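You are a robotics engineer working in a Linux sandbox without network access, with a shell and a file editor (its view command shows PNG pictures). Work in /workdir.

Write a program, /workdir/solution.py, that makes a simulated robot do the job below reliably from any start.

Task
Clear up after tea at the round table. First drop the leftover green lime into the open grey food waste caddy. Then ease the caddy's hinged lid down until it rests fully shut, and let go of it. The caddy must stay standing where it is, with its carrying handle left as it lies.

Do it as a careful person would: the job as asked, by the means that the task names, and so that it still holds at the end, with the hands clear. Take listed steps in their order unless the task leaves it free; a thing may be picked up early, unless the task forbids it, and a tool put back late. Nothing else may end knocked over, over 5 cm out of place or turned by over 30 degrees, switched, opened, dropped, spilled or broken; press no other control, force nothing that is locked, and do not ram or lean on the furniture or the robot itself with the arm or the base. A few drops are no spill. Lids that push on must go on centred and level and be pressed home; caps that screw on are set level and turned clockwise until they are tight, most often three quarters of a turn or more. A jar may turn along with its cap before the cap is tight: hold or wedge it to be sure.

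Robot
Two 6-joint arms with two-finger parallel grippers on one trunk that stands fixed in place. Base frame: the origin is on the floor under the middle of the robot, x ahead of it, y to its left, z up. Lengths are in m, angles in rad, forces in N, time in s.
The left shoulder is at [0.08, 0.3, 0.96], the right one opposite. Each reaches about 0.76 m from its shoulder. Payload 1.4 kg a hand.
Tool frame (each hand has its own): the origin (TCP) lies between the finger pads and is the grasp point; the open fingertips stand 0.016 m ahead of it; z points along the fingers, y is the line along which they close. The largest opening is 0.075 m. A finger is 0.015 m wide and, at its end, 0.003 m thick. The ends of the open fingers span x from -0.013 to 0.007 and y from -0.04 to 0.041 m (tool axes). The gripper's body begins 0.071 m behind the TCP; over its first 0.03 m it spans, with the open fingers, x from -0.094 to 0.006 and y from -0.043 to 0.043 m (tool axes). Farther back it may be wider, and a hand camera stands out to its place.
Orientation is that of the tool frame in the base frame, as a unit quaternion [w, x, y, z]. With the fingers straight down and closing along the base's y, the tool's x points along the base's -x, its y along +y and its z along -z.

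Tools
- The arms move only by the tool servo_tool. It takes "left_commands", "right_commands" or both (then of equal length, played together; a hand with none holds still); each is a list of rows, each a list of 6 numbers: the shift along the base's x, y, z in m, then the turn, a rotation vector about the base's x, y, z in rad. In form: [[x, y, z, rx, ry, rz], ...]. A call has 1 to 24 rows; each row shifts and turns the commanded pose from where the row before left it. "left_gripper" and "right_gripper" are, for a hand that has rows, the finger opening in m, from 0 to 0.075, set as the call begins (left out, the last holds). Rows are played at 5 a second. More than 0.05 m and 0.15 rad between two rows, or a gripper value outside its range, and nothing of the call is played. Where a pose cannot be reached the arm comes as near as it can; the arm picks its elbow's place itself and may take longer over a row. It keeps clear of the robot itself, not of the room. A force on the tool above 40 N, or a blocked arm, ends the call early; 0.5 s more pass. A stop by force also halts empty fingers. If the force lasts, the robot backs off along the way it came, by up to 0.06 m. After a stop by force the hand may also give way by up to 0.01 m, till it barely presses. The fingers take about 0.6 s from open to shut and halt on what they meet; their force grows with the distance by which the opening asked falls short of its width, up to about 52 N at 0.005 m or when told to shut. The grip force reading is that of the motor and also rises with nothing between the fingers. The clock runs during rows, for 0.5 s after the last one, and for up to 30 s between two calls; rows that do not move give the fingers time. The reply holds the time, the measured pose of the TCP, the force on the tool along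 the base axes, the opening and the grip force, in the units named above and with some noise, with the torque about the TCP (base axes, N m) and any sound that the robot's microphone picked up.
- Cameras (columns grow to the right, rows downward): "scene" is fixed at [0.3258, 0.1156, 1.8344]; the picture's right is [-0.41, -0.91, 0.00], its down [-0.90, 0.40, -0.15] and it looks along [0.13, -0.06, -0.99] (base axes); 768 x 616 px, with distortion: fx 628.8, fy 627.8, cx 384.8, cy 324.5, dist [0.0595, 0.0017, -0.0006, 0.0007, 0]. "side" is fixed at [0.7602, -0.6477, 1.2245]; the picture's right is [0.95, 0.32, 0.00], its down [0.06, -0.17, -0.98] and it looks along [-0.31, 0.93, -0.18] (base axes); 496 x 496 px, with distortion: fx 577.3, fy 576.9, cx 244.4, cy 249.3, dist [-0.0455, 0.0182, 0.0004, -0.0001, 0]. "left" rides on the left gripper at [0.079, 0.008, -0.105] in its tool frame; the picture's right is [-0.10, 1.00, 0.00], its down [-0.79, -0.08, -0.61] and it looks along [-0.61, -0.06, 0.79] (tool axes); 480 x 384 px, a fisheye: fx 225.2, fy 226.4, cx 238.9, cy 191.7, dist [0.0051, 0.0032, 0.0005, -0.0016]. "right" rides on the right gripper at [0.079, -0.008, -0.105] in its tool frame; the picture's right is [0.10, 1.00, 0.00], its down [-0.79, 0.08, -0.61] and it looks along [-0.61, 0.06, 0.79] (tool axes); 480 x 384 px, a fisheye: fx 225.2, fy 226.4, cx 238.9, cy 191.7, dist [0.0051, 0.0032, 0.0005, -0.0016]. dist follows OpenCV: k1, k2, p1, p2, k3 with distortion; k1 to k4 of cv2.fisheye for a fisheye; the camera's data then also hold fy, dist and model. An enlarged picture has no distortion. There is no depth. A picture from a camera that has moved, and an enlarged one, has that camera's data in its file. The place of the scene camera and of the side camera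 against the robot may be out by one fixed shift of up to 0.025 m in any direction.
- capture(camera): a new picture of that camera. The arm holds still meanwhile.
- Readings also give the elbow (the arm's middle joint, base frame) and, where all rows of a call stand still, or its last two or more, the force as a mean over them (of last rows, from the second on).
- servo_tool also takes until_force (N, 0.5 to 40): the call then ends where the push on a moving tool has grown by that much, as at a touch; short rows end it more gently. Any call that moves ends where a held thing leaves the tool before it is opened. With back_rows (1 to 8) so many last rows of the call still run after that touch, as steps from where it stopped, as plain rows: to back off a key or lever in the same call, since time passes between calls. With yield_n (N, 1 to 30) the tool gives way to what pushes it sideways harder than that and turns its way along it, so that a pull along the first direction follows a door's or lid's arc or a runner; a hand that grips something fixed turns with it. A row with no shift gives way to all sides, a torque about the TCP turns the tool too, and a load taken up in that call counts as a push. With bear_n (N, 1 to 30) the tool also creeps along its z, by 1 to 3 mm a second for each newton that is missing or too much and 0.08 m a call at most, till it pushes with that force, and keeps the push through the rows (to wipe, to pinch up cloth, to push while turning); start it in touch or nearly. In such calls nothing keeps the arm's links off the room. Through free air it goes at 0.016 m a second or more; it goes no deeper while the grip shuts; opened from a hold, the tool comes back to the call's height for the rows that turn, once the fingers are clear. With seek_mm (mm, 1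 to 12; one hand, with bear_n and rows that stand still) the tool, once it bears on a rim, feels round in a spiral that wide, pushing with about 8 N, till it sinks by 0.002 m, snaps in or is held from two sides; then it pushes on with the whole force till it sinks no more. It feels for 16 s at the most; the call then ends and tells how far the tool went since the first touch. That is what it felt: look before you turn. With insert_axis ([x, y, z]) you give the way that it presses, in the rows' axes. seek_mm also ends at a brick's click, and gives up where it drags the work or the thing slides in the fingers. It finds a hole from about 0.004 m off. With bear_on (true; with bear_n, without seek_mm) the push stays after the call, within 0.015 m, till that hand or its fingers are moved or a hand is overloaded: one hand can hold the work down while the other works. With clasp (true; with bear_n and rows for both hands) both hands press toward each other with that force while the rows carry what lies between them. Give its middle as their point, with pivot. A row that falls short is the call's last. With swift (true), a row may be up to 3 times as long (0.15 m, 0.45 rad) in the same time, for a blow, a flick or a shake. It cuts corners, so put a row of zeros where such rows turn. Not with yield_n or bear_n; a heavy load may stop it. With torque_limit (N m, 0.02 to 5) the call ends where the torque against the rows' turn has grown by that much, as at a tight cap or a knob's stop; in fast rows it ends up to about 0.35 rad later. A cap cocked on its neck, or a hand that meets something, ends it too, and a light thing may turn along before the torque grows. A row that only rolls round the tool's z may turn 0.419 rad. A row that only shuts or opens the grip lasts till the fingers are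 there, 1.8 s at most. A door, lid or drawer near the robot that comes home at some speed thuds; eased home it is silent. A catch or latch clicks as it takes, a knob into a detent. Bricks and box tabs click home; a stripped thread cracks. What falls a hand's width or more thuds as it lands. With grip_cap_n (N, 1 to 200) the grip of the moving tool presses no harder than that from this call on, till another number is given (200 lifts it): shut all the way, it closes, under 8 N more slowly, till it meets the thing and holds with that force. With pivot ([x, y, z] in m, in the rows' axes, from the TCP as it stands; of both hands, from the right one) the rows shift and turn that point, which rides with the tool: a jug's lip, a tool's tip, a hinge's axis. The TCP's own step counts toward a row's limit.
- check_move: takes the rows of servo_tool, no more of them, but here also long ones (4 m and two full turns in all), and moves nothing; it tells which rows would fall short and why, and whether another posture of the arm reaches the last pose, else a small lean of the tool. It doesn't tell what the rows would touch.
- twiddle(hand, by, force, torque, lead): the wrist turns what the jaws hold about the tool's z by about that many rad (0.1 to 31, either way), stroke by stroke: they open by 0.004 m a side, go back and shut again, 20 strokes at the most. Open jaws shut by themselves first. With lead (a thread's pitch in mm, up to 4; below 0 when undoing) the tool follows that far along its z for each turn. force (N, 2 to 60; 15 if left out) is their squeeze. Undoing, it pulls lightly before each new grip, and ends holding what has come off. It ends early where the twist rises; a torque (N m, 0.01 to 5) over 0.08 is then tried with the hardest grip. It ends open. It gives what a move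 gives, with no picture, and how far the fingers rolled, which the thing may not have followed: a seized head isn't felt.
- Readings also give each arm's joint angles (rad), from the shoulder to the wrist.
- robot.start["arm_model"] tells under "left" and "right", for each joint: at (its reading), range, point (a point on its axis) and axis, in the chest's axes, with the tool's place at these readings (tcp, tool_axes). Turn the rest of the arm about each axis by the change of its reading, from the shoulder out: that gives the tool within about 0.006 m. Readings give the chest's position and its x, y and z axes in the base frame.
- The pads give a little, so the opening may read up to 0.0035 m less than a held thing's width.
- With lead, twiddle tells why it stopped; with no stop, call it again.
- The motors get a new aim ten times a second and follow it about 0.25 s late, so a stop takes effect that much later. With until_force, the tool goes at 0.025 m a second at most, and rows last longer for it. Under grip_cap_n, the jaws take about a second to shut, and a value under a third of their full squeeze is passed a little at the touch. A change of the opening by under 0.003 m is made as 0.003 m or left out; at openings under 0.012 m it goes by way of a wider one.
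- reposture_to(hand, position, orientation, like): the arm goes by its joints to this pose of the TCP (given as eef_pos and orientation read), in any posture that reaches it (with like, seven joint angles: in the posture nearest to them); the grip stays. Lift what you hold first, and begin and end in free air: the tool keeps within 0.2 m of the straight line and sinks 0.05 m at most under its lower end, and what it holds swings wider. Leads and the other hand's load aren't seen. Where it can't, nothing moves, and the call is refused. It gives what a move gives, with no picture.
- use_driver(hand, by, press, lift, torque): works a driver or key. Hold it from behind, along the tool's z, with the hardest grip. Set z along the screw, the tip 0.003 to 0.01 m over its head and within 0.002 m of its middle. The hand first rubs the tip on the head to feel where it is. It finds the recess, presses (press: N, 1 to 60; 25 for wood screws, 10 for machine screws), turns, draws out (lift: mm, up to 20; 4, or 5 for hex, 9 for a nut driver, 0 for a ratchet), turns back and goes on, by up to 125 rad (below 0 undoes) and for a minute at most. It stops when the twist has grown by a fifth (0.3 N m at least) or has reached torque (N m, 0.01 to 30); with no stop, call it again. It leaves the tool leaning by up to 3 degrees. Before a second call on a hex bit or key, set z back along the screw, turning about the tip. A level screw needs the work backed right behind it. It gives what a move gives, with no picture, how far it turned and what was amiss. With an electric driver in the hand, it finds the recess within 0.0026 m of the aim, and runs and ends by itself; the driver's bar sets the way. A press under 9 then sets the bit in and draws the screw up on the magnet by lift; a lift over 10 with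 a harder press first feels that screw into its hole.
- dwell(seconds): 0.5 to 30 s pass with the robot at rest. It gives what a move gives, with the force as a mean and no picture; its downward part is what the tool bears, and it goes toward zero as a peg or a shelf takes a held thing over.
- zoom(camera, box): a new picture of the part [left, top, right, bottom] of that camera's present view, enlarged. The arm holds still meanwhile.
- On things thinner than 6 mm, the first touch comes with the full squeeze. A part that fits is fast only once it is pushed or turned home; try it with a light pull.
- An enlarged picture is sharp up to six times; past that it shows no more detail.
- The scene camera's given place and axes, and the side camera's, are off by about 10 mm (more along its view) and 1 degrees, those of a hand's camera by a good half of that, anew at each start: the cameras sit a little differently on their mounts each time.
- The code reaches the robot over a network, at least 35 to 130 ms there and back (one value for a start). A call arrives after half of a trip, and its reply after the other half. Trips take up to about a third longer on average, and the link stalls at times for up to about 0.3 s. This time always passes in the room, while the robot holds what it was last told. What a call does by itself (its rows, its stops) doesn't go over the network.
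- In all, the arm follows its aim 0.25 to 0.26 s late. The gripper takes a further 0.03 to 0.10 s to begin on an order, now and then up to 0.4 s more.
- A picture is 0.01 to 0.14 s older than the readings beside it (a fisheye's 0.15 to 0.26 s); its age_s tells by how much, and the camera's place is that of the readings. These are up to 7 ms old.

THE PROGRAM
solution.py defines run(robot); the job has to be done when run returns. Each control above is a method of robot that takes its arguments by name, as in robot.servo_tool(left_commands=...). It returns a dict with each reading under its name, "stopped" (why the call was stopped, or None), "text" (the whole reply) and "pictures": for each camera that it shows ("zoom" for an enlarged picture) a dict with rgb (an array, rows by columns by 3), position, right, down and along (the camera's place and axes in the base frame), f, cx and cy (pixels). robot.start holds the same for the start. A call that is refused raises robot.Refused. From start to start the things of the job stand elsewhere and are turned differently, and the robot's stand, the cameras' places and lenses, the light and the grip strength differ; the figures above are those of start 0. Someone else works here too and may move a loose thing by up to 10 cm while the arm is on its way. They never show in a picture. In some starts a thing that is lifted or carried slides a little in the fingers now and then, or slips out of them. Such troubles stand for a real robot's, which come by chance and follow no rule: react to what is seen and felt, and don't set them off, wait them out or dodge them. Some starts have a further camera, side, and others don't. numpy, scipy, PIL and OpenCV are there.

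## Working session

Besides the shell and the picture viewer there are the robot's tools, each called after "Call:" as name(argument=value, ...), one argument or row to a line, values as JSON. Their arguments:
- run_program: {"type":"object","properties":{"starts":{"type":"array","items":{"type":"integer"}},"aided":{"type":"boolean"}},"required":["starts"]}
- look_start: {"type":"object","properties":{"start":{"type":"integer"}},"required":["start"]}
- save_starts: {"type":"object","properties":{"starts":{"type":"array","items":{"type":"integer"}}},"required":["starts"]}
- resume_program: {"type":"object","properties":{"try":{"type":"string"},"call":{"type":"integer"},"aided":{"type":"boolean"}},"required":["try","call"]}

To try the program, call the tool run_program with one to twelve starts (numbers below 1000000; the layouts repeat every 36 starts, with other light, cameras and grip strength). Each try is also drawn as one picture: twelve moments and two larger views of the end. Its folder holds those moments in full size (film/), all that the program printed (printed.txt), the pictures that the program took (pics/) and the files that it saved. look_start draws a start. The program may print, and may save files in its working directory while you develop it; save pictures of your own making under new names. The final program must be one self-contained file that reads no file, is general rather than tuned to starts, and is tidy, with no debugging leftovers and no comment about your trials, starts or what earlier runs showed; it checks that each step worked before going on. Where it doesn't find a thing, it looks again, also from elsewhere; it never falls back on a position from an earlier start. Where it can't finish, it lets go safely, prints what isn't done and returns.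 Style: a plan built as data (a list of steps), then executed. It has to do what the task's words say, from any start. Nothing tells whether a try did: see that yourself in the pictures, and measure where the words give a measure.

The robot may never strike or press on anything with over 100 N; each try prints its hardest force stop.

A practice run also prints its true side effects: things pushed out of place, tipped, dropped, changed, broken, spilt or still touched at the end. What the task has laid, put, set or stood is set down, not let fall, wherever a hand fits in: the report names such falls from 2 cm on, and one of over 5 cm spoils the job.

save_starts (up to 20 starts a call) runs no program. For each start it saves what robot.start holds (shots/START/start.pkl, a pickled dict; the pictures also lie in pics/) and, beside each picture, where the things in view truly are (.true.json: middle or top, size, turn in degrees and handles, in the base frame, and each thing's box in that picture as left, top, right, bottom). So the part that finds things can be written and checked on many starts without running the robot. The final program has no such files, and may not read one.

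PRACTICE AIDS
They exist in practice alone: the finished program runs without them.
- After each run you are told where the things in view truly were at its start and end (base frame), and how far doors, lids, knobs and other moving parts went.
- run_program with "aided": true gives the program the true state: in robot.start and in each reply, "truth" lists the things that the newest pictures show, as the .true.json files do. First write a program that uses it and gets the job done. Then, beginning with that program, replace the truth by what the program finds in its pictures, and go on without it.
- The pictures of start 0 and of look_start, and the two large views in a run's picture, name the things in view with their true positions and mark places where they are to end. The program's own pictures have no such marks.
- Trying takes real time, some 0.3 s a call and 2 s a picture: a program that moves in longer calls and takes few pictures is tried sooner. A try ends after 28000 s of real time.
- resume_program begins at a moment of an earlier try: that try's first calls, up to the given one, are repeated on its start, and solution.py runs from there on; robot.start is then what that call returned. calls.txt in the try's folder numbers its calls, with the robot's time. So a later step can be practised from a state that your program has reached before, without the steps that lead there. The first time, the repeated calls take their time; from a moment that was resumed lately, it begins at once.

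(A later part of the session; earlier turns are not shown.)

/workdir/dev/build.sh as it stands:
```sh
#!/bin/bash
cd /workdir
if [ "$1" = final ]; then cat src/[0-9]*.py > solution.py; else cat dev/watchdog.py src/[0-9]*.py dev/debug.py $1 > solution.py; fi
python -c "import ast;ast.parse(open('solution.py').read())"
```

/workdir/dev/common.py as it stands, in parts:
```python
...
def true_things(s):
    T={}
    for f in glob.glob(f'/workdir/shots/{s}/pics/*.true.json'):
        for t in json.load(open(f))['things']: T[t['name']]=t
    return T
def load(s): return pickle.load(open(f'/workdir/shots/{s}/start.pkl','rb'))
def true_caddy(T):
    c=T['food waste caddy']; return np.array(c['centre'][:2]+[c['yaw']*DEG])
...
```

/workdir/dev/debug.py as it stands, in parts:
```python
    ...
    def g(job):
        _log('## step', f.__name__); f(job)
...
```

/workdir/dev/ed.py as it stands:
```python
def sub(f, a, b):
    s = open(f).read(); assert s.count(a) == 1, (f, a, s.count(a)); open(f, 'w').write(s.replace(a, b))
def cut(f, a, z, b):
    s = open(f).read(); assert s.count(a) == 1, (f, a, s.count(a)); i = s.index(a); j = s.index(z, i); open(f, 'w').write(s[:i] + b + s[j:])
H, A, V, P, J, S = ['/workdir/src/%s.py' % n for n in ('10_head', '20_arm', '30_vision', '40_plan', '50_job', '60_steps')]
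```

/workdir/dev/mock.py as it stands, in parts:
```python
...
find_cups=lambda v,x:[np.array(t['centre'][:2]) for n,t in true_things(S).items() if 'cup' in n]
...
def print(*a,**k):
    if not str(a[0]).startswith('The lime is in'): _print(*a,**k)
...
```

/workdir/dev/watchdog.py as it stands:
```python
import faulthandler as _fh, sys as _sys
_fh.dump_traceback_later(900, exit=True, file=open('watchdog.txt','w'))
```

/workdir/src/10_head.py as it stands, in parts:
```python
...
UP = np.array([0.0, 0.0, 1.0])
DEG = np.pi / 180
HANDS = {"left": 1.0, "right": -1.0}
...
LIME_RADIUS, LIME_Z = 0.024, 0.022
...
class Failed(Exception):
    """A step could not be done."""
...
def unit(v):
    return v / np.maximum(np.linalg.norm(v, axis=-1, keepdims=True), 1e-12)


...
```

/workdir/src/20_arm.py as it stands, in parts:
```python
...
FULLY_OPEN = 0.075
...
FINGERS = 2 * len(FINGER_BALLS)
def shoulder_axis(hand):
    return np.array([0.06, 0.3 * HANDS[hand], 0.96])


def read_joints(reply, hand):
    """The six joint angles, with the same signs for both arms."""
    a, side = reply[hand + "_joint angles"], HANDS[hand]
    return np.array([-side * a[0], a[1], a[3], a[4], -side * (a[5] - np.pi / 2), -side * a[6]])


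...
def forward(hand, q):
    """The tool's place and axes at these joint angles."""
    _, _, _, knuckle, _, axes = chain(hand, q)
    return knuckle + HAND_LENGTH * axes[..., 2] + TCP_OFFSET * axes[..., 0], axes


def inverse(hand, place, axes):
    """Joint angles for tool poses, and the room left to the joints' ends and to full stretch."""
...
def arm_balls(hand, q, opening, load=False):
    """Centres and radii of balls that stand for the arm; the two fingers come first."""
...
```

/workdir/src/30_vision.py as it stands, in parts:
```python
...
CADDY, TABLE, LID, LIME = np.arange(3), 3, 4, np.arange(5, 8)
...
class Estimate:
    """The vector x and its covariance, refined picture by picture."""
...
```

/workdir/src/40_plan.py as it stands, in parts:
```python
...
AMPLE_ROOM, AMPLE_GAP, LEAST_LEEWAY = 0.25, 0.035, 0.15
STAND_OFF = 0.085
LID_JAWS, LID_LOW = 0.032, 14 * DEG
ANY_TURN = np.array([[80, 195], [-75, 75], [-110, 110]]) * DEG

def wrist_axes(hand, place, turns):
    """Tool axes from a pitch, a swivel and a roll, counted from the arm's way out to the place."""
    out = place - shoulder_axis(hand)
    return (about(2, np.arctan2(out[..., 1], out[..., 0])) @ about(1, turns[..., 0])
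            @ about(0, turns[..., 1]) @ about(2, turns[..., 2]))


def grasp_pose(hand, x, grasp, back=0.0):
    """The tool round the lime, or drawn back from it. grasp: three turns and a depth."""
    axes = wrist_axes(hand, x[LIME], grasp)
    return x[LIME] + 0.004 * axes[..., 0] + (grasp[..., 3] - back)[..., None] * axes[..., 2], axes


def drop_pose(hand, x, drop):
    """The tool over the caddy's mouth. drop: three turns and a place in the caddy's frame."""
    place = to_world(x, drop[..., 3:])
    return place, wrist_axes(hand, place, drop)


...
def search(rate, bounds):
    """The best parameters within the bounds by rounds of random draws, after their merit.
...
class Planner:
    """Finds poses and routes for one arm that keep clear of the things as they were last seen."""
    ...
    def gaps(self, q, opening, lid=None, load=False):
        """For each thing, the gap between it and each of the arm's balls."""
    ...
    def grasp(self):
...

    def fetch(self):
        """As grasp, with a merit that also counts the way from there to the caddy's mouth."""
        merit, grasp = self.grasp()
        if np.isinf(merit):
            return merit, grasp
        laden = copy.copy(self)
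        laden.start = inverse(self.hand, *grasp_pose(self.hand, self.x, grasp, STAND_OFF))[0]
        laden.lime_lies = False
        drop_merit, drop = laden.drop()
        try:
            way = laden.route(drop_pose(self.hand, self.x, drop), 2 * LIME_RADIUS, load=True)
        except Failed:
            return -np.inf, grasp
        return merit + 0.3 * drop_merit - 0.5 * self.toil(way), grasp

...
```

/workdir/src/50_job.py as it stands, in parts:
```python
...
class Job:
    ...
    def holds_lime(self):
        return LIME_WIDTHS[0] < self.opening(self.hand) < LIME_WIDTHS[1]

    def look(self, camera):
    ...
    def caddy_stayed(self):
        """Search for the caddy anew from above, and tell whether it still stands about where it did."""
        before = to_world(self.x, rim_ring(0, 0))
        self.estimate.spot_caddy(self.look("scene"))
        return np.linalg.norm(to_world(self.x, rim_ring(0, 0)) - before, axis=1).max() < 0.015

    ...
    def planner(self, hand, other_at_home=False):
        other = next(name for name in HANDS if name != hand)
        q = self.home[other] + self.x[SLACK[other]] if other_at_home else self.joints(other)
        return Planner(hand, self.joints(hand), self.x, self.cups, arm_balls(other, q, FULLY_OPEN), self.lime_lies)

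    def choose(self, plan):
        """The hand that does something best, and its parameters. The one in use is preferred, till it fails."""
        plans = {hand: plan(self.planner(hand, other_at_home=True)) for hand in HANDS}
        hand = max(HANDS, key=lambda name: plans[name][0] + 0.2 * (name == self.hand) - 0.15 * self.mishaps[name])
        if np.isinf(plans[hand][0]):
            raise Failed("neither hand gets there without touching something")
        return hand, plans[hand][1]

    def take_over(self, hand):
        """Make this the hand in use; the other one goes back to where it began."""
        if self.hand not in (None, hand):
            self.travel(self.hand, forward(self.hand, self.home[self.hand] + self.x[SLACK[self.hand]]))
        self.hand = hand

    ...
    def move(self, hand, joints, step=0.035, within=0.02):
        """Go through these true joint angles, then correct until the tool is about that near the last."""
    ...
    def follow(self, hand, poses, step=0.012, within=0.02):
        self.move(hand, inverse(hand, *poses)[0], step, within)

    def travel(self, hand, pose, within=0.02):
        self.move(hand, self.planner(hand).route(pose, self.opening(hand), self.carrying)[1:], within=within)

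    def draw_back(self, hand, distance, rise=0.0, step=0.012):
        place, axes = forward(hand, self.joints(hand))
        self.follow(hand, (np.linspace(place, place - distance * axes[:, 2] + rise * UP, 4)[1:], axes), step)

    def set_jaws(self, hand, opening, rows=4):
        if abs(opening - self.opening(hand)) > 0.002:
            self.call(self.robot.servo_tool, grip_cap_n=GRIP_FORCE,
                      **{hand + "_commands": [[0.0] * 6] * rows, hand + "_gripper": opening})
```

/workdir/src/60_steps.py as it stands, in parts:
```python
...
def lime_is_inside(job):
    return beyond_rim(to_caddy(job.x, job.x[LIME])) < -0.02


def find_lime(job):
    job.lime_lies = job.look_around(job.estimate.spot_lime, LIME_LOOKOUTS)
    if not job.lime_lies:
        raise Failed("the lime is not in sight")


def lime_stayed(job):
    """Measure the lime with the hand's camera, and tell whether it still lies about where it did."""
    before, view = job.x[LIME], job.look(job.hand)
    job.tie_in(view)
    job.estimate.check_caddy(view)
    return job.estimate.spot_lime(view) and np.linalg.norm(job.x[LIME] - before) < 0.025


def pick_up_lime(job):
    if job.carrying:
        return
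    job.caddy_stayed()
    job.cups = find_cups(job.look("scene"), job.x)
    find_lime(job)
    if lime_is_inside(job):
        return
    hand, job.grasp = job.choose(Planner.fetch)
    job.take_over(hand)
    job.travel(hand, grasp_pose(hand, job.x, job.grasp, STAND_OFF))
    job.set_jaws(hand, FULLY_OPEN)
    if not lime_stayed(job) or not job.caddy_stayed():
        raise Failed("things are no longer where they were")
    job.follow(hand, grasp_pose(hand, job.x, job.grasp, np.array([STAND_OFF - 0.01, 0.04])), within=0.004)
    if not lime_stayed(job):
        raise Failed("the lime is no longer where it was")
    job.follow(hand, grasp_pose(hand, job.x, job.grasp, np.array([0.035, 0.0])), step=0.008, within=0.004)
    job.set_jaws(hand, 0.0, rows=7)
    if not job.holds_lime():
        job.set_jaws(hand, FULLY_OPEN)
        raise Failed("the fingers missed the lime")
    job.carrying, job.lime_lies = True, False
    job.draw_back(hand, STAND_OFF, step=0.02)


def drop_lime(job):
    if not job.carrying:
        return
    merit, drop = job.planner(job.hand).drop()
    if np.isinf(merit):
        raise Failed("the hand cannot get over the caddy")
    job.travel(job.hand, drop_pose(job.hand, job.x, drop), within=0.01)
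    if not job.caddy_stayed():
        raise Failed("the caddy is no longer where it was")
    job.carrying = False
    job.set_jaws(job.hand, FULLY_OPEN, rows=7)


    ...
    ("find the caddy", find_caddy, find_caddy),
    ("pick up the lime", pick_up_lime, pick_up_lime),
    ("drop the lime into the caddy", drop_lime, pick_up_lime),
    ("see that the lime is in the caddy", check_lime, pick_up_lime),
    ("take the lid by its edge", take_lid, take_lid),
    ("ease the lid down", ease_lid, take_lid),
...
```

```bash
cd /workdir; cp -r src /tmp/src_022; grep -h -A1 "op 0.04\|op 0.05" runs/022_start*/log.txt | grep -o "op 0.0[45][0-9]*" | sort | uniq -c | sort -k3 | awk '{printf "%s ",$3}'; echo; sed -n 1,60p runs/022_start62/log.txt | cut -c1-210
```

```text
0.0443 0.0445 0.0449 0.0451 0.0452 0.0454 0.046 0.0462 0.0473 0.0478 0.0484 
## step find_caddy
2 t1.1 left l [0.394 0.3   0.891] op 0.075 Fz 0.0 lid 108.0 [0.489, -0.052, 0.819] [0.557, 0.18, 0.744]   
4 t2.2 right l [0.394 0.3   0.891] op 0.075 Fz -0.4 lid 108.0 [0.489, -0.052, 0.819] [0.557, 0.18, 0.744]   
   fit left finge True match 0.85 n 108 lid 108.0 tcp in caddy [-161.  301.  163.] shift [0. 0. 0.] sd [1044.3 1012.9    6.8]
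   fit right finge True match 0.80 n 108 lid 108.0 tcp in caddy [-158. -299.  157.] shift [0. 0. 0.] sd [1043.8 1012.4    6.8]
5 t2.2 scene l [0.394 0.3   0.891] op 0.075 Fz -0.4 lid 108.0 [0.489, -0.052, 0.819] [0.557, 0.18, 0.744]   
   fit scene caddy True match 0.74 n 262 lid 108.6 
6 t2.2 scene l [0.394 0.3   0.891] op 0.075 Fz -0.4 lid 108.0 [0.489, -0.052, 0.819] [0.557, 0.18, 0.744]   
   lime scene True [0.553 0.165 0.748] [(0.009, 0.47), (0.023, 0.9)]
   lime left False [0.553 0.165 0.748] [(0.043, 0.38)]
7 t2.2 scene l [0.394 0.3   0.891] op 0.075 Fz -0.4 lid 108.0 [0.489, -0.052, 0.819] [0.557, 0.18, 0.744]   
   lime scene True [0.553 0.165 0.748] [(0.009, 0.49), (0.023, 0.9)]
   lime right False [0.553 0.165 0.748] []
   fit left caddy False match 0.49 n 90 lid 108.6 tcp in caddy [  18. -377.  163.] shift [-7.6  9.4  1.9] sd [17.5 15.3  6.8]
   fit left caddy False match 0.50 n 90 lid 108.6 tcp in caddy [  18. -377.  163.] shift [-8.4  9.2  2.1] sd [19.3 17.2 10.2]
   fit right caddy False match 0.41 n 58 lid 108.6 tcp in caddy [138. 211. 156.] shift [-0.9  2.2 -0.2] sd [17.2 15.4  6.8]
   fit right caddy False match 0.47 n 60 lid 108.6 tcp in caddy [138. 211. 156.] shift [-2.4  2.3 -0.5] sd [19.1 17.3 10.3]
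## step pick_up_lime
8 t2.2 scene l [0.394 0.3   0.891] op 0.075 Fz -0.4 lid 108.0 [0.489, -0.052, 0.819] [0.557, 0.18, 0.744]   
   fit scene caddy True match 0.74 n 261 lid 108.7 
9 t2.2 scene l [0.394 0.3   0.891] op 0.075 Fz -0.4 lid 108.0 [0.489, -0.052, 0.819] [0.557, 0.18, 0.744]   
10 t2.2 scene l [0.394 0.3   0.891] op 0.075 Fz -0.4 lid 108.0 [0.489, -0.052, 0.819] [0.557, 0.18, 0.744]   
   lime scene True [0.551 0.165 0.748] [(0.009, 0.47), (0.023, 0.9)]
   plan left 0.85 [ 2.773 -0.091 -0.257 -0.001]
   plan right -0.08 [ 2.318  0.318  0.3   -0.005]
11 t9.5 rows8 d[ 130. -138.  -62.] l [0.521 0.162 0.832] op 0.075 Fz 0.5 lid 108.0 [0.489, -0.052, 0.819] [0.557, 0.18, 0.744]   
      err [-0.3 -1.5 -0.4] [-0.1  0.2 -0.4  0.4  0.2 -0.2]
13 t10.6 left l [0.521 0.162 0.832] op 0.075 Fz 0.2 lid 108.0 [0.489, -0.052, 0.819] [0.557, 0.18, 0.744]   
14 t10.6 scene l [0.521 0.162 0.832] op 0.075 Fz 0.2 lid 108.0 [0.489, -0.052, 0.819] [0.557, 0.18, 0.744]   
   lime scene False [0.551 0.165 0.748] [(0.009, 0.45)]
   fit left caddy False match 0.52 n 33 lid 108.7 tcp in caddy [ -80. -217.  101.] shift [-5.6 19.6 10. ] sd [16.6 16.1  9.6]
   fit left caddy False match 0.50 n 34 lid 108.7 tcp in caddy [ -80. -217.  101.] shift [-4.9 20.4 10.4] sd [19.  19.1 14.8]
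   fit left caddy True match 0.52 n 33 lid 108.7 tcp in caddy [ -85. -198.  111.] shift [-5.6 19.6 10. ] sd [5.1 2.8 2.4]
   lime left True [0.551 0.176 0.747] [(0.044, 0.68), (0.117, 0.89)]
15 t10.6 scene l [0.521 0.162 0.832] op 0.075 Fz 0.2 lid 108.0 [0.489, -0.052, 0.819] [0.557, 0.18, 0.744]   
   fit scene caddy True match 0.75 n 261 lid 108.8 
16 t14.2 rows8 d[  7.  21. -52.] l [0.529 0.181 0.779] op 0.075 Fz 0.7 lid 108.0 [0.489, -0.052, 0.819] [0.557, 0.18, 0.744]   
      err [ 0.1  0.2 -0. ] [-0.1 -0.1  0.2 -0.2 -0.4 -0.2]
18 t15.3 left l [0.529 0.181 0.779] op 0.075 Fz 0.8 lid 108.0 [0.489, -0.052, 0.819] [0.557, 0.18, 0.744]   
19 t15.3 scene l [0.529 0.181 0.779] op 0.075 Fz 0.8 lid 108.0 [0.489, -0.052, 0.819] [0.557, 0.18, 0.744]   
   lime scene False [0.55  0.176 0.747] [(0.008, 0.52)]
   fit left caddy False match 0.42 n 26 lid 108.8 tcp in caddy [ -97. -214.   59.] shift [ 0.8  0.3 -0.1] sd [5.6 3.5 2.8]
   fit left caddy False match 0.44 n 27 lid 108.8 tcp in caddy [ -97. -214.   59.] shift [ 3.6  3.9 -1.6] sd [11.4 11.2 11.7]
   fit left caddy True match 0.42 n 26 lid 108.8 tcp in caddy [ -96. -214.   59.] shift [ 0.8  0.3 -0.1] sd [4.8 2.6 2.4]
   lime left True [0.552 0.18  0.747] [(0.042, 0.71), (0.144, 0.88)]
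20 t18.4 rows8 d[ 16.   2. -38.] l [0.544 0.186 0.743] op 0.075 Fz 2.0 lid 108.0 [0.489, -0.052, 0.819] [0.557, 0.18, 0.744]   
      err [-0.7  0.6  1.3] [ 0.  -0.3  0.3  0.  -0.1  0.2]
21 t21.6 rows7 d[0. 0. 0.] l [0.548 0.186 0.743] op 0.0484 Fz 1.9 lid 108.0 [0.489, -0.052, 0.819] [0.557, 0.181, 0.744]   
22 t23.5 rows7 d[-36.  -0.  84.] l [0.509 0.187 0.815] op 0.0484 Fz -1.3 lid 108.0 [0.489, -0.052, 0.819] [0.519, 0.184, 0.815]   
      err [-8.2  0.8 -7. ] [-0.   0.   1.4 -0.   0.2 -0.3]
## step drop_lime
23 t27.6 rows15 d[ -30. -224.   69.] l [ 0.483 -0.037  0.896] op 0.0484 Fz 0.8 lid 108.0 [0.489, -0.052, 0.819] [0.484, -0.055, 0.899]   
      err [1.6 0.9 1.5] [ 0.4  0.4 -1.1  0.9  0.6 -0. ]
24 t27.6 scene l [ 0.483 -0.037  0.896] op 0.0484 Fz 0.8 lid 108.0 [0.489, -0.052, 0.819] [0.484, -0.055, 0.899]   
   fit scene caddy True match 0.73 n 158 lid 108.8 
25 t30.3 rows7 d[0. 0. 0.] l [ 0.483 -0.037  0.896] op 0.075 Fz 1.1 lid 108.0 [0.489, -0.053, 0.819] [0.545, -0.057, 0.749] thud  
## step check_lime
26 t30.3 scene l [ 0.483 -0.037  0.896] op 0.075 Fz 1.1 lid 108.0 [0.489, -0.053, 0.819] [0.545, -0.057, 0.749]   
   lime scene False [0.552 0.18  0.746] [(0.009, 0.45)]
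   plan left 0.92 [ 2.874  0.128 -1.92   0.039 -0.033  0.366]
```

```bash
cd /workdir; python - <<'EOF'
exec(open('dev/ed.py').read())
sub(P,'''STAND_OFF = 0.085
''','''STAND_OFF = 0.085
PINCH_JAWS, PINCH_DEPTH = 0.068, -0.008
''')
sub(P,'''    def fetch(self):
''','''    def pinch(self):
        """As grasp, for a lime at the end of the arm's reach: the hand lies on its side, low over the table."""
        def rate(draws):
            poses = grasp_pose(self.hand, self.x, draws[:, None], np.array([STAND_OFF, 0.0]))
            return self.rate(poses, -20 * draws[:, 3], 2 * LIME_RADIUS, close={"table": 0.0, "lime": -0.005})
        merit, pinch = search(rate, [*np.array([[125, 127], [-20, 20], [-110, 110]]) * DEG, [-0.05, PINCH_DEPTH]])
        return merit, np.append(pinch[:3], PINCH_DEPTH)

    def fetch(self):
''')
cut(S,'def pick_up_lime(job):','def drop_lime(job):','''def approach_lime(job, hand, jaws):
    """Bring the open fingers to just short of the lime, measuring it on the way."""
    job.take_over(hand)
    job.travel(hand, grasp_pose(hand, job.x, job.grasp, STAND_OFF))
    job.set_jaws(hand, jaws)
    if not lime_stayed(job) or not job.caddy_stayed():
        raise Failed("things are no longer where they were")
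    job.follow(hand, grasp_pose(hand, job.x, job.grasp, np.array([STAND_OFF - 0.01, 0.04])), within=0.004)
    if not lime_stayed(job):
        raise Failed("the lime is no longer where it was")


def grip_lime(job):
    job.set_jaws(job.hand, 0.0, rows=7)
    if not job.holds_lime():
        job.set_jaws(job.hand, FULLY_OPEN)
        raise Failed("the fingers missed the lime")
    job.carrying, job.lime_lies = True, False


def survey_table(job):
    if not job.carrying:
        job.caddy_stayed()
        job.cups = find_cups(job.look("scene"), job.x)
        find_lime(job)


def draw_lime_near(job):
    """Where only the fingertips get to the lime, draw it over the table to where the hand can take it."""
    if job.carrying or lime_is_inside(job) or job.plans(Planner.grasp):
        return
    hand, job.grasp = job.choose(Planner.pinch)
    approach_lime(job, hand, PINCH_JAWS)
    backs = np.linspace(0.035, 0.0, 36)
    joints, room = inverse(hand, *grasp_pose(hand, job.x, job.grasp, backs))
    if not (room[backs < 0.018] > 0.03).any():
        raise Failed("the lime lies out of reach")
    job.move(hand, joints[room > 0.03], step=0.008)
    grip_lime(job)
    place, axes = forward(hand, job.joints(hand))
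    inward = unit((shoulder_axis(hand) - place) * [1, 1, 0])
    job.follow(hand, (place + np.outer([0.01, 0.06, 0.11, 0.12], inward) + np.outer([0.005, 0.005, 0.005, -0.005], UP), axes))
    job.carrying = False
    job.set_jaws(hand, PINCH_JAWS)
    job.draw_back(hand, STAND_OFF)
    find_lime(job)


def pick_up_lime(job):
    if job.carrying or lime_is_inside(job):
        return
    hand, job.grasp = job.choose(Planner.fetch)
    approach_lime(job, hand, FULLY_OPEN)
    job.follow(hand, grasp_pose(hand, job.x, job.grasp, np.array([0.035, 0.0])), step=0.008, within=0.004)
    grip_lime(job)
    job.draw_back(hand, STAND_OFF, step=0.02)


''')
sub(S,'''    ("pick up the lime", pick_up_lime, pick_up_lime),
    ("drop the lime into the caddy", drop_lime, pick_up_lime),
    ("see that the lime is in the caddy", check_lime, pick_up_lime),
''','''    ("find the lime and the cups", survey_table, survey_table),
    ("bring the lime within reach", draw_lime_near, survey_table),
    ("pick up the lime", pick_up_lime, survey_table),
    ("drop the lime into the caddy", drop_lime, survey_table),
    ("see that the lime is in the caddy", check_lime, survey_table),
''')
cut(J,'    def choose(self, plan):','    def take_over(','''    def plans(self, plan):
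        """The merit and the parameters of doing something, for each hand that can."""
        plans = {hand: plan(self.planner(hand, other_at_home=True)) for hand in HANDS}
        return {hand: plans[hand] for hand in HANDS if np.isfinite(plans[hand][0])}

    def choose(self, plan):
        """The hand that does something best, and its parameters. The one in use is preferred, till it fails."""
        plans = self.plans(plan)
        if not plans:
            raise Failed("neither hand gets there without touching something")
        hand = max(plans, key=lambda name: plans[name][0] + 0.2 * (name == self.hand) - 0.15 * self.mishaps[name])
        return hand, plans[hand][1]

''')
EOF
dev/build.sh; timeout 300 python dev/mock.py 16 0; cat > dev/t_16.py <<'EOF'
exec(open('dev/common.py').read())
s=16; d=load(s); T=true_things(s)
x=Estimate().x; x[CADDY]=true_caddy(T); x[LIME]=T['lime']['centre'][:2]+[0.747]
P=Planner('left',read_joints(d,'left'),x,[np.array(t['centre'][:2]) for n,t in T.items() if 'cup' in n],arm_balls('right',read_joints(d,'right'),0.075),True)
for dx in (-0.13,-0.11,-0.08,-0.06,-0.045,-0.03,-0.015,0,0.015,0.03):
    x[LIME]=np.array([0.752,0.059,0.747])+dx*np.array([0.944,-0.329,0]); m,g=P.pinch(); m0,g0=P.grasp()
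    backs=np.linspace(0.035,0,36); q,room=inverse('left',*grasp_pose('left',x,g,backs)); k=max((room>0.03).sum()-1,0); G=P.gaps(q[k],PINCH_JAWS)
    print(dx,'grasp %.2f'%m0,(g0[:3]/DEG).round(),'pinch %.2f'%m,(g[:3]/DEG).round(),'depth',round(1000*(g[3]-backs[k])),{k:round(v.min()*1000) for k,v in G.items() if k in('table','body','lime')},'hand-table %.0f'%(G['table'][FINGERS:].min()*1000))
EOF
timeout 200 python dev/t_16.py
```

```text
16 t109 calls 42 pics 30 room 0.10 cpu 7 l0.6/0.89 L0.4/0.98 l0.5/0.82 l0.4/0.99 l0.4/1.13 rest3.1 l0.8/0.99 l0.4/1.01
0 t86 calls 32 pics 24 room 0.25 cpu 8 L1.1/1.19 R0.8/1.14 r0.7/0.88 r0.6/1.09 r0.4/1.11 rest3.3 r1.0/0.99 r0.5/1.00
-0.13 grasp 0.86 [147.  -3.  -4.] pinch 0.60 [127.   9. -51.] depth -8 {'table': -11, 'body': 47, 'lime': 10} hand-table 34
-0.11 grasp 0.84 [144.  10.  14.] pinch 0.61 [127.   9. -48.] depth -8 {'table': -10, 'body': 51, 'lime': 10} hand-table 31
-0.08 grasp 0.57 [137.  -5.  -5.] pinch 0.61 [127.   9. -48.] depth -8 {'table': -10, 'body': 53, 'lime': 10} hand-table 31
-0.06 grasp 0.29 [134.  -2.  -0.] pinch 0.61 [127.   9. -49.] depth -8 {'table': -10, 'body': 53, 'lime': 10} hand-table 32
-0.045 grasp 0.07 [131.   4.   5.] pinch 0.61 [127.   6. -51.] depth -8 {'table': -11, 'body': 45, 'lime': 10} hand-table 33
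-0.03 grasp -inf [128.   0.   1.] pinch 0.60 [127.   7.  60.] depth -8 {'table': -10, 'body': 45, 'lime': 10} hand-table 31
-0.015 grasp -inf [125.   4.   2.] pinch 0.59 [126.  10.  98.] depth -8 {'table': -12, 'body': 46, 'lime': 10} hand-table 31
0 grasp -inf [121.  -3.  -1.] pinch 0.36 [125.  11. 100.] depth -8 {'table': -12, 'body': 50, 'lime': 10} hand-table 27
0.015 grasp -inf [117.   3.   1.] pinch 0.03 [125.  11. 102.] depth -18 {'table': -7, 'body': 53, 'lime': 10} hand-table 30
0.03 grasp -inf [113.  -2.  -1.] pinch -0.41 [125.  10. 107.] depth -33 {'table': 2, 'body': 52, 'lime': 15} hand-table 33
```

```bash
cd /workdir; python - <<'EOF'
exec(open('dev/ed.py').read())
sub(P,'PINCH_JAWS, PINCH_DEPTH = 0.068, -0.008','PINCH_JAWS, PINCH_DEPTH, PINCH_PULL = 0.068, -0.014, 0.1')
cut(P,'def grasp_pose(','def drop_pose(','''def grasp_pose(hand, x, grasp, back=0.0, pull=0.0):
    """The tool round the lime, drawn back from it, or pulled level toward its shoulder. grasp: three turns and a depth."""
    axes, inward = wrist_axes(hand, x[LIME], grasp), unit((shoulder_axis(hand) - x[LIME]) * (1 - UP))
    return (x[LIME] + 0.004 * axes[..., 0] + (grasp[..., 3] - back)[..., None] * axes[..., 2]
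            + np.multiply.outer(pull, inward)), axes


''')
cut(P,'    def pinch(self):','    def fetch(self):','''    def pinch(self):
        """As grasp, for a lime at the end of the arm's reach: the hand lies on its side, low over the table."""
        backs, pulls = STAND_OFF * np.array([1, 0, 0, 0, 1]), PINCH_PULL * np.array([0, 0, 0.5, 1, 1])

        def rate(draws):
            return self.rate(grasp_pose(self.hand, self.x, draws[:, None], backs, pulls), -20 * draws[:, 3],
                             2 * LIME_RADIUS, close={"table": 0.0, "lime": -0.005})
        merit, pinch = search(rate, [*np.array([[125, 128], [-20, 20], [-110, 110]]) * DEG, [-0.05, PINCH_DEPTH]])
        return merit, np.append(pinch[:3], PINCH_DEPTH)

''')
cut(S,'    backs = np.linspace(0.035, 0.0, 36)','def pick_up_lime(job):','''    backs = np.linspace(0.035, 0.0, 36)
    places, axes = grasp_pose(hand, job.x, job.grasp, backs)
    joints, room = inverse(hand, places - 0.003 * UP, axes)
    if not (room[backs < 0.012] > 0.02).any():
        raise Failed("the lime lies out of reach")
    job.move(hand, joints[room > 0.02], step=0.006)
    grip_lime(job)
    job.follow(hand, grasp_pose(hand, job.x, job.grasp, pull=np.linspace(0.02, PINCH_PULL, 5)))
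    job.carrying = False
    job.set_jaws(hand, PINCH_JAWS)
    job.draw_back(hand, STAND_OFF)
    find_lime(job)


''')
sub('dev/t_16.py','room>0.03','room>0.02')
EOF
dev/build.sh; timeout 300 python dev/mock.py 16; timeout 200 python dev/t_16.py
```

```text
16 t110 calls 42 pics 30 room 0.15 cpu 5 l0.6/0.89 L0.4/0.98 l0.5/0.81 l0.4/0.98 l0.5/1.13 rest3.3 l0.9/0.99 l0.5/1.00
-0.13 grasp 0.86 [147.  -3.  -4.] pinch 0.62 [128.  11. -46.] depth -14 {'table': -6, 'body': 58, 'lime': 10} hand-table 36
-0.11 grasp 0.84 [144.  10.  14.] pinch 0.62 [128.  11. -46.] depth -14 {'table': -6, 'body': 59, 'lime': 10} hand-table 36
-0.08 grasp 0.57 [137.  -5.  -5.] pinch 0.63 [128.  12. -45.] depth -14 {'table': -6, 'body': 63, 'lime': 10} hand-table 35
-0.06 grasp 0.29 [134.  -2.  -0.] pinch 0.62 [128.   9. -46.] depth -14 {'table': -6, 'body': 56, 'lime': 10} hand-table 35
-0.045 grasp 0.07 [131.   4.   5.] pinch 0.62 [128.   7. -48.] depth -14 {'table': -6, 'body': 51, 'lime': 10} hand-table 35
-0.03 grasp -inf [128.   0.   1.] pinch 0.61 [128.  12.  63.] depth -14 {'table': -7, 'body': 49, 'lime': 10} hand-table 35
-0.015 grasp -inf [125.   4.   2.] pinch 0.59 [127.  10.  96.] depth -14 {'table': -9, 'body': 45, 'lime': 10} hand-table 36
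0 grasp -inf [121.  -3.  -1.] pinch 0.36 [125.  11. 101.] depth -14 {'table': -9, 'body': 51, 'lime': 10} hand-table 29
0.015 grasp -inf [117.   3.   1.] pinch 0.03 [125.  10. 102.] depth -17 {'table': -7, 'body': 49, 'lime': 10} hand-table 29
0.03 grasp -inf [113.  -2.  -1.] pinch -0.40 [125.  10. 107.] depth -32 {'table': 2, 'body': 51, 'lime': 15} hand-table 33
```

Call:
run_program(
  starts=[16,52,88],
  aided=true,
)

```text
start 16: the program ran to its end; ended at 126 s after 76 calls; force stops 0; side effects: none; picture: runs/023_start16/film.png
truly, at the start (base frame, m): lime middle [0.752, 0.059, 0.744], turned -98.0 degrees; food waste caddy middle [0.489, -0.06, 0.819], turned 158.0 degrees; food waste caddy lid middle [0.439, -0.181, 1.004], turned to 108.0 degrees (shut 0.0, open 108.0); cornflower teacup middle [0.369, -0.243, 0.754], turned -149.0 degrees; food waste caddy handle middle [0.453, -0.147, 0.878], turned to -94.0 degrees (shut -94.0, open 94.0); marigold teacup middle [0.735, -0.298, 0.754], turned -133.0 degrees
truly, at the end (base frame, m): lime middle [0.436, -0.074, 0.749], turned -145.0 degrees; food waste caddy middle [0.487, -0.06, 0.819], turned 158.0 degrees; food waste caddy lid middle [0.487, -0.059, 0.92], turned to -0.0 degrees (shut 0.0, open 108.0); cornflower teacup middle [0.369, -0.243, 0.754], turned -149.0 degrees; food waste caddy handle middle [0.451, -0.146, 0.878], turned to -94.0 degrees (shut -94.0, open 94.0); marigold teacup middle [0.735, -0.298, 0.754], turned -133.0 degrees
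truly, parts that move: food waste caddy lid turns from 0 (shut) to 108 (open) degrees: 108 at the start, -0 to 108 on the way, -0 at the end; food waste caddy handle turns from -94 (shut) to 94 (open) degrees: -94 at the start, -94 to -94 on the way, -94 at the end
The lime is in the caddy, and the lid is shut.

start 52: the program ran to its end; ended at 180 s after 105 calls; force stops 1, the hardest at 40 N; side effects: none; picture: runs/023_start52/film.png
truly, at the start (base frame, m): lime middle [0.752, 0.059, 0.744], turned -98.0 degrees; food waste caddy middle [0.489, -0.06, 0.819], turned 158.0 degrees; food waste caddy lid middle [0.439, -0.181, 1.004], turned to 108.0 degrees (shut 0.0, open 108.0); cornflower teacup middle [0.369, -0.243, 0.754], turned -149.0 degrees; food waste caddy handle middle [0.453, -0.147, 0.878], turned to -94.0 degrees (shut -94.0, open 94.0); marigold teacup middle [0.735, -0.298, 0.754], turned -133.0 degrees
truly, at the end (base frame, m): lime middle [0.438, -0.032, 0.749], turned -22.0 degrees; food waste caddy middle [0.487, -0.06, 0.819], turned 158.0 degrees; food waste caddy lid middle [0.487, -0.059, 0.92], turned to -0.0 degrees (shut 0.0, open 108.0); cornflower teacup middle [0.369, -0.243, 0.754], turned -149.0 degrees; food waste caddy handle middle [0.452, -0.147, 0.878], turned to -94.0 degrees (shut -94.0, open 94.0); marigold teacup middle [0.735, -0.298, 0.754], turned -133.0 degrees
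truly, parts that move: food waste caddy lid turns from 0 (shut) to 108 (open) degrees: 108 at the start, -0 to 108 on the way, -0 at the end; food waste caddy handle turns from -94 (shut) to 94 (open) degrees: -94 at the start, -94 to -94 on the way, -94 at the end
Could not bring the lime within reach: stopped in row 8 (left hand): the force on the tool passed its limit at 40 N (the readings are from after the stop); the commanded pose is now the measured one.
Could not bring the lime within reach: the left arm did not get where it was sent.
The lime is in the caddy, and the lid is shut.

start 88: the program ran to its end; ended at 134 s after 80 calls; force stops 0; side effects: none; picture: runs/023_start88/film.png
truly, at the start (base frame, m): lime middle [0.752, 0.059, 0.744], turned -98.0 degrees; food waste caddy middle [0.489, -0.06, 0.819], turned 158.0 degrees; food waste caddy lid middle [0.439, -0.181, 1.004], turned to 108.0 degrees (shut 0.0, open 108.0); cornflower teacup middle [0.369, -0.243, 0.754], turned -149.0 degrees; food waste caddy handle middle [0.453, -0.147, 0.878], turned to -94.0 degrees (shut -94.0, open 94.0); marigold teacup middle [0.735, -0.298, 0.754], turned -133.0 degrees
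truly, at the end (base frame, m): lime middle [0.426, -0.062, 0.749], turned 69.0 degrees; food waste caddy middle [0.488, -0.061, 0.819], turned 158.0 degrees; food waste caddy lid middle [0.488, -0.06, 0.92], turned to -0.0 degrees (shut 0.0, open 108.0); cornflower teacup middle [0.369, -0.243, 0.754], turned -149.0 degrees; food waste caddy handle middle [0.452, -0.148, 0.878], turned to -94.0 degrees (shut -94.0, open 94.0); marigold teacup middle [0.735, -0.298, 0.754], turned -133.0 degrees
truly, parts that move: food waste caddy lid turns from 0 (shut) to 108 (open) degrees: 108 at the start, -0 to 108 on the way, -0 at the end; food waste caddy handle turns from -94 (shut) to 94 (open) degrees: -94 at the start, -94 to -94 on the way, -94 at the end
Could not bring the lime within reach: the left arm did not get where it was sent.
The lime is in the caddy, and the lid is shut.
```

```bash
cd /workdir; for s in 16 52 88; do echo "=== $s"; sed -n '/step draw_lime/,/step drop_lime/p' runs/023_start$s/log.txt | grep -v "fit \| scene l\| left l" | sed 's/lid 108.0 \[[^]]*\]//' | cut -c1-260; done
```

```text
=== 16
## step draw_lime_near
   plan left 0.60 [ 2.216  0.139  1.704 -0.014]
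   plan right -inf [ 2.207  0.087 -1.816 -0.014]
11 t12.8 rows20 d[ 269. -187.  -72.] l [0.666 0.114 0.817] op 0.075 Fz 1.2  [0.752, 0.059, 0.744]   
      err [-0.2  0.7  0.9] [ 0.1 -0.2  0.2 -0.1  0.   0. ]
12 t14.4 rows4 d[0. 0. 0.] l [0.667 0.113 0.817] op 0.0681 Fz 1.8  [0.752, 0.059, 0.744]   
   lime scene True [0.728 0.069 0.746] [(0.021, 0.89)]
   lime left True [0.737 0.066 0.746] [(0.098, 0.85)]
   lime left True [0.744 0.062 0.746] [(0.098, 0.85)]
17 t19.1 rows8 d[ 44. -32. -28.] l [0.713 0.08  0.793] op 0.0681 Fz 2.2  [0.752, 0.059, 0.744]   
      err [0.2 1.6 1.6] [ 0.1 -0.3  0.3 -0.2 -0.2 -0. ]
   lime scene True [0.741 0.063 0.746] [(0.018, 0.67)]
   lime left True [0.746 0.062 0.746] [(0.132, 0.83)]
   lime left True [0.748 0.061 0.746] [(0.132, 0.83)]
21 t23.3 rows10 d[ 28. -22. -31.] l [0.746 0.055 0.777] op 0.0681 Fz 4.3  [0.754, 0.057, 0.744]   
      err [ 4.6 -2.4 14.9] [-0.1 -0.7 -0.8  0.1 -0.3  0.1]
22 t27.0 rows7 d[0. 0. 0.] l [0.745 0.056 0.77 ] op 0.0375 Fz 2.0  [0.761, 0.051, 0.743]   
23 t29.8 rows11 d[-93.  36.   4.] l [0.655 0.089 0.769] op 0.0375 Fz -2.0  [0.672, 0.082, 0.743]   
      err [ 5.4 -3.   4.8] [ 0.1  0.6 -0.6 -1.9  0.5  0.2]
24 t31.9 rows4 d[0. 0. 0.] l [0.659 0.087 0.777] op 0.0684 Fz 0.8  [0.673, 0.081, 0.744]   
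25 t34.5 rows10 d[-61.  38.  46.] l [0.584 0.129 0.797] op 0.0684 Fz -2.3  [0.673, 0.081, 0.744]   
      err [-14.4   5.2 -25.7] [ 0.   0.7  0.7  4.   0.1 -0.7]
26 t36.0 rows4 d[16. -5. 26.] l [0.597 0.125 0.818] op 0.0684 Fz -2.2  [0.673, 0.081, 0.744]   
      err [0.9 0.5 0. ] [ 0.1  0.1 -0.2  0.1 -0.1  0.2]
   lime scene True [0.664 0.088 0.747] [(0.021, 0.89)]
## step pick_up_lime
   plan left 0.77 [ 2.441  0.012  0.014 -0.004]
   plan right -inf [2.197 0.315 0.193 0.002]
28 t40.9 rows16 d[ 11. -21. -12.] l [0.614 0.102 0.823] op 0.0684 Fz 0.6  [0.673, 0.081, 0.744]   
      err [-0.   1.6  3.3] [-0.  -0.3 -0.4  0.9 -0.6  0.2]
29 t42.6 rows4 d[0. 0. 0.] l [0.614 0.102 0.824] op 0.075 Fz 0.7  [0.673, 0.081, 0.744]   
   lime scene False [0.664 0.088 0.747] []
   lime left True [0.672 0.082 0.747] [(0.109, 0.72)]
34 t47.1 rows7 d[ 32. -22. -39.] l [0.649 0.083 0.786] op 0.075 Fz 1.1  [0.673, 0.081, 0.744]   
      err [ 1.3 -1.   1.4] [-0.   0.2 -0.7  0.3  0.  -0.1]
   lime scene False [0.672 0.082 0.747] []
   lime left True [0.676 0.077 0.747] [(0.049, 0.55), (0.144, 0.68)]
38 t51.2 rows8 d[ 25. -12. -32.] l [0.675 0.07  0.755] op 0.075 Fz 1.4  [0.673, 0.081, 0.744]   
      err [0.3 0.3 0.7] [ 0.1 -0.9  2.  -1.5  0.1 -0.1]
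39 t54.3 rows7 d[0. 0. 0.] l [0.676 0.069 0.753] op 0.0468 Fz 0.9  [0.673, 0.08, 0.744]   
40 t56.3 rows7 d[-47.  21.  74.] l [0.62  0.091 0.807] op 0.0468 Fz -1.6  [0.617, 0.099, 0.797]   
      err [ -6.5   2.1 -11.9] [ 0.1  0.9  0.   1.2  0.4 -0. ]
## step drop_lime
=== 52
## step draw_lime_near
   plan left 0.24 [ 2.182  0.138  1.785 -0.014]
   plan right -inf [ 2.182  0.007 -1.92  -0.014]
11 t12.2 rows21 d[ 293. -203.  -77.] l [0.691 0.101 0.812] op 0.0751 Fz -0.3  [0.752, 0.059, 0.744]   
      err [1.4 0.1 2.5] [ 0.1 -0.1 -0.5  0.7  0.2 -0. ]
12 t13.6 rows4 d[0. 0. 0.] l [0.692 0.099 0.815] op 0.067 Fz 1.4  [0.752, 0.059, 0.744]   
   lime scene True [0.757 0.049 0.747] [(0.02, 0.7)]
   lime left True [0.752 0.047 0.747] [(0.051, 0.48), (0.101, 0.88)]
   lime left True [0.753 0.047 0.747] [(0.051, 0.48), (0.101, 0.88)]
17 t17.5 rows7 d[ 23. -26. -34.] l [0.716 0.072 0.783] op 0.067 Fz 3.4  [0.752, 0.059, 0.744]   
      err [-1.5  1.5 -1.7] [ 0.  -0.2  0.7 -0.3 -0.1 -0.1]
   lime scene False [0.753 0.047 0.747] [(0.02, 0.38)]
   lime left True [0.754 0.056 0.747] [(0.051, 0.48), (0.126, 0.88)]
21 t21.0 rows9 d[ 28. -16. -24.] l [0.742 0.06  0.778] op 0.067 Fz -0.1  [0.753, 0.058, 0.744]  stopped in row 8 (left hand): the force on the tool passed its limit at 40 N (the readings are from after the stop); the commanded pose is now the measured one 
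## Could not bring the lime within reach: stopped in row 8 (left hand): the force on the tool passed its limit at 40 N (the readings are from after the stop); the commanded pose is now the measured one.
22 t23.0 rows7 d[-34.  22.  38.] l [0.703 0.08  0.802] op 0.067 Fz -2.4  [0.753, 0.059, 0.744]   
      err [-1.9 -0.1 -3.8] [0.  0.1 0.3 0.2 0.4 0.3]
## step survey_table
   lime scene False [0.754 0.056 0.747] [(0.02, 0.52)]
   plan left 0.84 [ 2.795  0.053 -1.92   0.04   0.013  0.344]
   plan right 0.88 [ 2.92   0.113 -1.92  -0.007  0.02   0.336]
26 t28.3 rows15 d[-92. -33. 143.] l [0.614 0.05  0.944] op 0.067 Fz -2.2  [0.753, 0.059, 0.744]   
27 t31.8 rows15 d[-118.  -77.    5.] l [ 0.499 -0.025  0.967] op 0.067 Fz -4.1  [0.753, 0.059, 0.744]   
      err [1.7 1.4 8.5] [ 0.3  2.  -5.7  4.5  0.1  0.3]
   lime left False [0.754 0.056 0.747] []
   lime scene True [0.751 0.051 0.747] [(0.021, 0.91)]
## step draw_lime_near
   plan left 0.30 [ 2.182  0.191  1.774 -0.014]
   plan right -inf [ 2.182  0.055 -1.92  -0.014]
31 t38.4 rows15 d[122. 100. -61.] l [0.62  0.07  0.909] op 0.067 Fz 2.7  [0.753, 0.059, 0.744]   
32 t42.0 rows15 d[  63.   20. -102.] l [0.685 0.087 0.81 ] op 0.067 Fz 1.8  [0.753, 0.059, 0.744]   
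      err [ 0.1 -3.3  0.1] [-0.4  0.2 -0.4 -0.1 -0.6 -0.4]
   lime scene True [0.753 0.05  0.747] [(0.02, 0.78)]
   lime left True [0.753 0.05  0.747] [(0.051, 0.48), (0.105, 0.87)]
   lime left True [0.753 0.05  0.747] [(0.051, 0.48), (0.105, 0.87)]
37 t45.9 rows7 d[ 38. -12. -23.] l [0.723 0.081 0.785] op 0.067 Fz 1.8  [0.753, 0.059, 0.744]   
      err [1.6 3.7 0.9] [ 0.4 -0.1  0.1 -0.1  0.1  0.5]
38 t47.1 rows3 d[-1. -3. -1.] l [0.722 0.078 0.784] op 0.067 Fz 1.9  [0.753, 0.059, 0.744]   
      err [ 0.2 -0.7  0.3] [-0.   0.1 -0.2  0.1  0.   0.1]
   lime scene False [0.753 0.05  0.747] [(0.014, 0.37)]
   lime left True [0.75  0.046 0.747] [(0.051, 0.48), (0.124, 0.89)]
42 t51.3 rows10 d[ 24. -23. -26.] l [0.75  0.053 0.776] op 0.067 Fz 6.3  [0.759, 0.051, 0.744]   
      err [ 3.9 -1.8 17.2] [-0.2 -1.5  0.4 -0.4 -0.6 -0.2]
43 t54.3 rows7 d[0. 0. 0.] l [0.749 0.053 0.768] op 0.04 Fz 4.7  [0.762, 0.049, 0.744]   
44 t57.0 rows11 d[-94.  36.   3.] l [0.657 0.086 0.767] op 0.04 Fz -1.4  [0.67, 0.078, 0.744]   
      err [ 4.3 -3.   6. ] [ 0.   0.3 -0.4 -1.8  0.6  0.1]
45 t59.0 rows4 d[0. 0. 0.] l [0.661 0.084 0.777] op 0.0681 Fz 1.1  [0.67, 0.079, 0.744]   
46 t61.6 rows10 d[-61.  43.  42.] l [0.584 0.132 0.787] op 0.0681 Fz -3.2  [0.669, 0.079, 0.744]   
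      err [-16.2   6.9 -31.6] [ 0.1  1.2  1.   3.7 -0.1  0.1]
## Could not bring the lime within reach: the left arm did not get where it was sent.
47 t63.6 rows7 d[-34.  23.  29.] l [0.553 0.155 0.818] op 0.0681 Fz -2.7  [0.669, 0.079, 0.744]   
      err [ 1.  -0.6  0.8] [-0.   0.  -0.2  0.1  0.1  0. ]
## step survey_table
   lime scene True [0.668 0.072 0.747] [(0.006, 0.55), (0.021, 0.91)]
## step draw_lime_near
## step pick_up_lime
   plan left 0.61 [ 2.41  -0.022 -0.033 -0.003]
   plan right -inf [2.219 0.258 0.172 0.008]
51 t69.6 rows17 d[ 61. -63. -13.] l [0.616 0.093 0.817] op 0.0681 Fz 0.7  [0.669, 0.079, 0.744]   
      err [1.2 1.  2.3] [-0.   0.3 -1.4  1.7 -0.6  0.1]
52 t71.2 rows4 d[0. 0. 0.] l [0.616 0.092 0.817] op 0.0751 Fz 0.8  [0.669, 0.079, 0.744]   
   lime scene False [0.668 0.072 0.747] []
   lime left True [0.676 0.069 0.747] [(0.031, 0.39), (0.108, 0.4), (0.102, 0.72)]
57 t75.3 rows7 d[ 32. -14. -33.] l [0.649 0.077 0.785] op 0.0751 Fz 0.6  [0.669, 0.079, 0.744]   
      err [0.6 0.2 1. ] [ 0.1 -0.  -0.1  0.1  0.3  0.1]
   lime scene False [0.676 0.069 0.747] []
   lime left True [0.675 0.068 0.747] [(0.035, 0.36), (0.131, 0.66)]
61 t79.2 rows8 d[ 24.  -9. -32.] l [0.673 0.068 0.754] op 0.0751 Fz -0.2  [0.669, 0.079, 0.744]   
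      err [-0.5  0.5  0.7] [-0.  -0.5  0.9 -0.5 -0.3 -0.1]
62 t82.2 rows7 d[0. 0. 0.] l [0.672 0.068 0.751] op 0.0462 Fz 0.6  [0.669, 0.078, 0.744]   
63 t84.1 rows7 d[-52.  17.  72.] l [0.613 0.089 0.806] op 0.0462 Fz -2.5  [0.61, 0.1, 0.798]   
      err [-5.3  2.4 -7.6] [-0.   0.3  0.6  0.5 -0.1  0.2]
## step drop_lime
=== 88
## step draw_lime_near
   plan left 0.16 [ 2.182  0.223  1.744 -0.014]
   plan right -inf [ 2.182 -0.038 -1.92  -0.014]
11 t12.6 rows21 d[ 298. -199.  -82.] l [0.696 0.108 0.807] op 0.0751 Fz 2.0  [0.752, 0.059, 0.744]   
      err [1.1 1.3 1.9] [ 0.1 -0.1 -0.1  0.  -0.   0. ]
12 t14.0 rows4 d[0. 0. 0.] l [0.697 0.107 0.807] op 0.067 Fz 0.4  [0.752, 0.059, 0.744]   
   lime scene True [0.758 0.051 0.747] [(0.021, 0.88)]
   lime left True [0.757 0.05  0.747] [(0.05, 0.46), (0.102, 0.83)]
   lime left True [0.758 0.048 0.747] [(0.05, 0.46), (0.102, 0.83)]
17 t18.2 rows7 d[ 25. -33. -29.] l [0.724 0.072 0.783] op 0.067 Fz 1.7  [0.752, 0.059, 0.744]   
      err [-0.1 -0.   0.6] [-0.1 -0.1 -0.2  0.4 -0.5 -0.1]
   lime scene False [0.759 0.049 0.747] [(0.017, 0.47)]
   lime left True [0.756 0.048 0.747] [(0.051, 0.47), (0.134, 0.84)]
21 t22.3 rows10 d[ 23. -20. -27.] l [0.755 0.052 0.776] op 0.067 Fz 5.5  [0.759, 0.05, 0.744]   
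      err [ 7.3  0.6 19.3] [ 0.2 -1.2 -0.1 -1.  -0.   0.3]
22 t23.9 rows5 d[ -6.  -0. -16.] l [0.757 0.051 0.775] op 0.0667 Fz 4.6  [0.76, 0.049, 0.744]   
      err [ 7.6 -1.2 15.8] [ 0.   0.1 -1.9 -0.7 -0.4 -0. ]
23 t25.5 rows5 d[-10.   0. -21.] l [0.757 0.05  0.774] op 0.0667 Fz 8.4  [0.761, 0.049, 0.744]   
      err [ 7.3 -1.1 13.5] [ 0.1  0.3 -1.6 -1.3 -0.3  0. ]
24 t28.5 rows7 d[0. 0. 0.] l [0.754 0.049 0.765] op 0.04 Fz 5.0  [0.764, 0.046, 0.743]   
25 t31.4 rows11 d[-95.  38.  11.] l [0.662 0.081 0.764] op 0.04 Fz 0.5  [0.673, 0.075, 0.743]   
      err [ 7.  -6.1  4.9] [-0.3  1.2 -1.4 -2.1 -0.   0.1]
26 t33.0 rows4 d[0. 0. 0.] l [0.664 0.078 0.774] op 0.0675 Fz 1.4  [0.673, 0.075, 0.744]   
27 t35.6 rows10 d[-60.  45.  42.] l [0.585 0.128 0.773] op 0.0678 Fz -3.6  [0.672, 0.076, 0.744]   
      err [-19.9   6.6 -42.4] [-0.1  2.4  0.8  4.1 -0.3  0.7]
## Could not bring the lime within reach: the left arm did not get where it was sent.
28 t37.6 rows7 d[-32.  25.  29.] l [0.543 0.158 0.788] op 0.0678 Fz -3.2  [0.672, 0.076, 0.744]   
      err [-10.1   5.2 -15.4] [ 0.1  0.6  0.7  1.8 -0.4 -0.8]
## step survey_table
   lime scene True [0.678 0.068 0.747] [(0.021, 0.89)]
## step draw_lime_near
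## step pick_up_lime
   plan left 0.48 [ 2.373 -0.019  0.026 -0.006]
   plan right -inf [ 2.232  0.27   0.189 -0.005]
32 t44.0 rows16 d[ 71. -72.  16.] l [0.614 0.089 0.812] op 0.0678 Fz -0.2  [0.672, 0.076, 0.744]   
      err [-1.5  2.2 -0.4] [ 0.4 -0.6  1.3 -0.9  1.   0.1]
33 t45.6 rows4 d[0. 0. 0.] l [0.613 0.088 0.812] op 0.0748 Fz 0.1  [0.672, 0.076, 0.744]   
   lime scene False [0.678 0.068 0.747] []
   lime left True [0.699 0.066 0.747] [(0.106, 0.62)]
38 t50.3 rows8 d[ 50. -18. -32.] l [0.664 0.069 0.782] op 0.0748 Fz 1.3  [0.672, 0.076, 0.744]   
      err [ 1.2 -0.2  1.7] [-0.  -0.1 -0.1 -0.2 -0.2 -0. ]
   lime scene False [0.699 0.066 0.747] []
   lime left True [0.693 0.069 0.747] [(0.049, 0.48), (0.152, 0.63)]
42 t54.1 rows8 d[ 19.  -5. -28.] l [0.685 0.061 0.755] op 0.0748 Fz 1.9  [0.672, 0.076, 0.744]   
      err [ 1.1 -0.2  1. ] [ 0.  -0.4  0.8 -0.9  0.1  0.1]
43 t57.3 rows7 d[0. 0. 0.] l [0.683 0.061 0.753] op 0.0456 Fz 0.5  [0.67, 0.075, 0.744]   
44 t59.3 rows7 d[-55.  17.  70.] l [0.622 0.084 0.8  ] op 0.0456 Fz -2.1  [0.61, 0.098, 0.791]   
      err [ -5.3   1.6 -13.5] [-0.1  1.1  0.1  0.5  0.   0.1]
## step drop_lime
```

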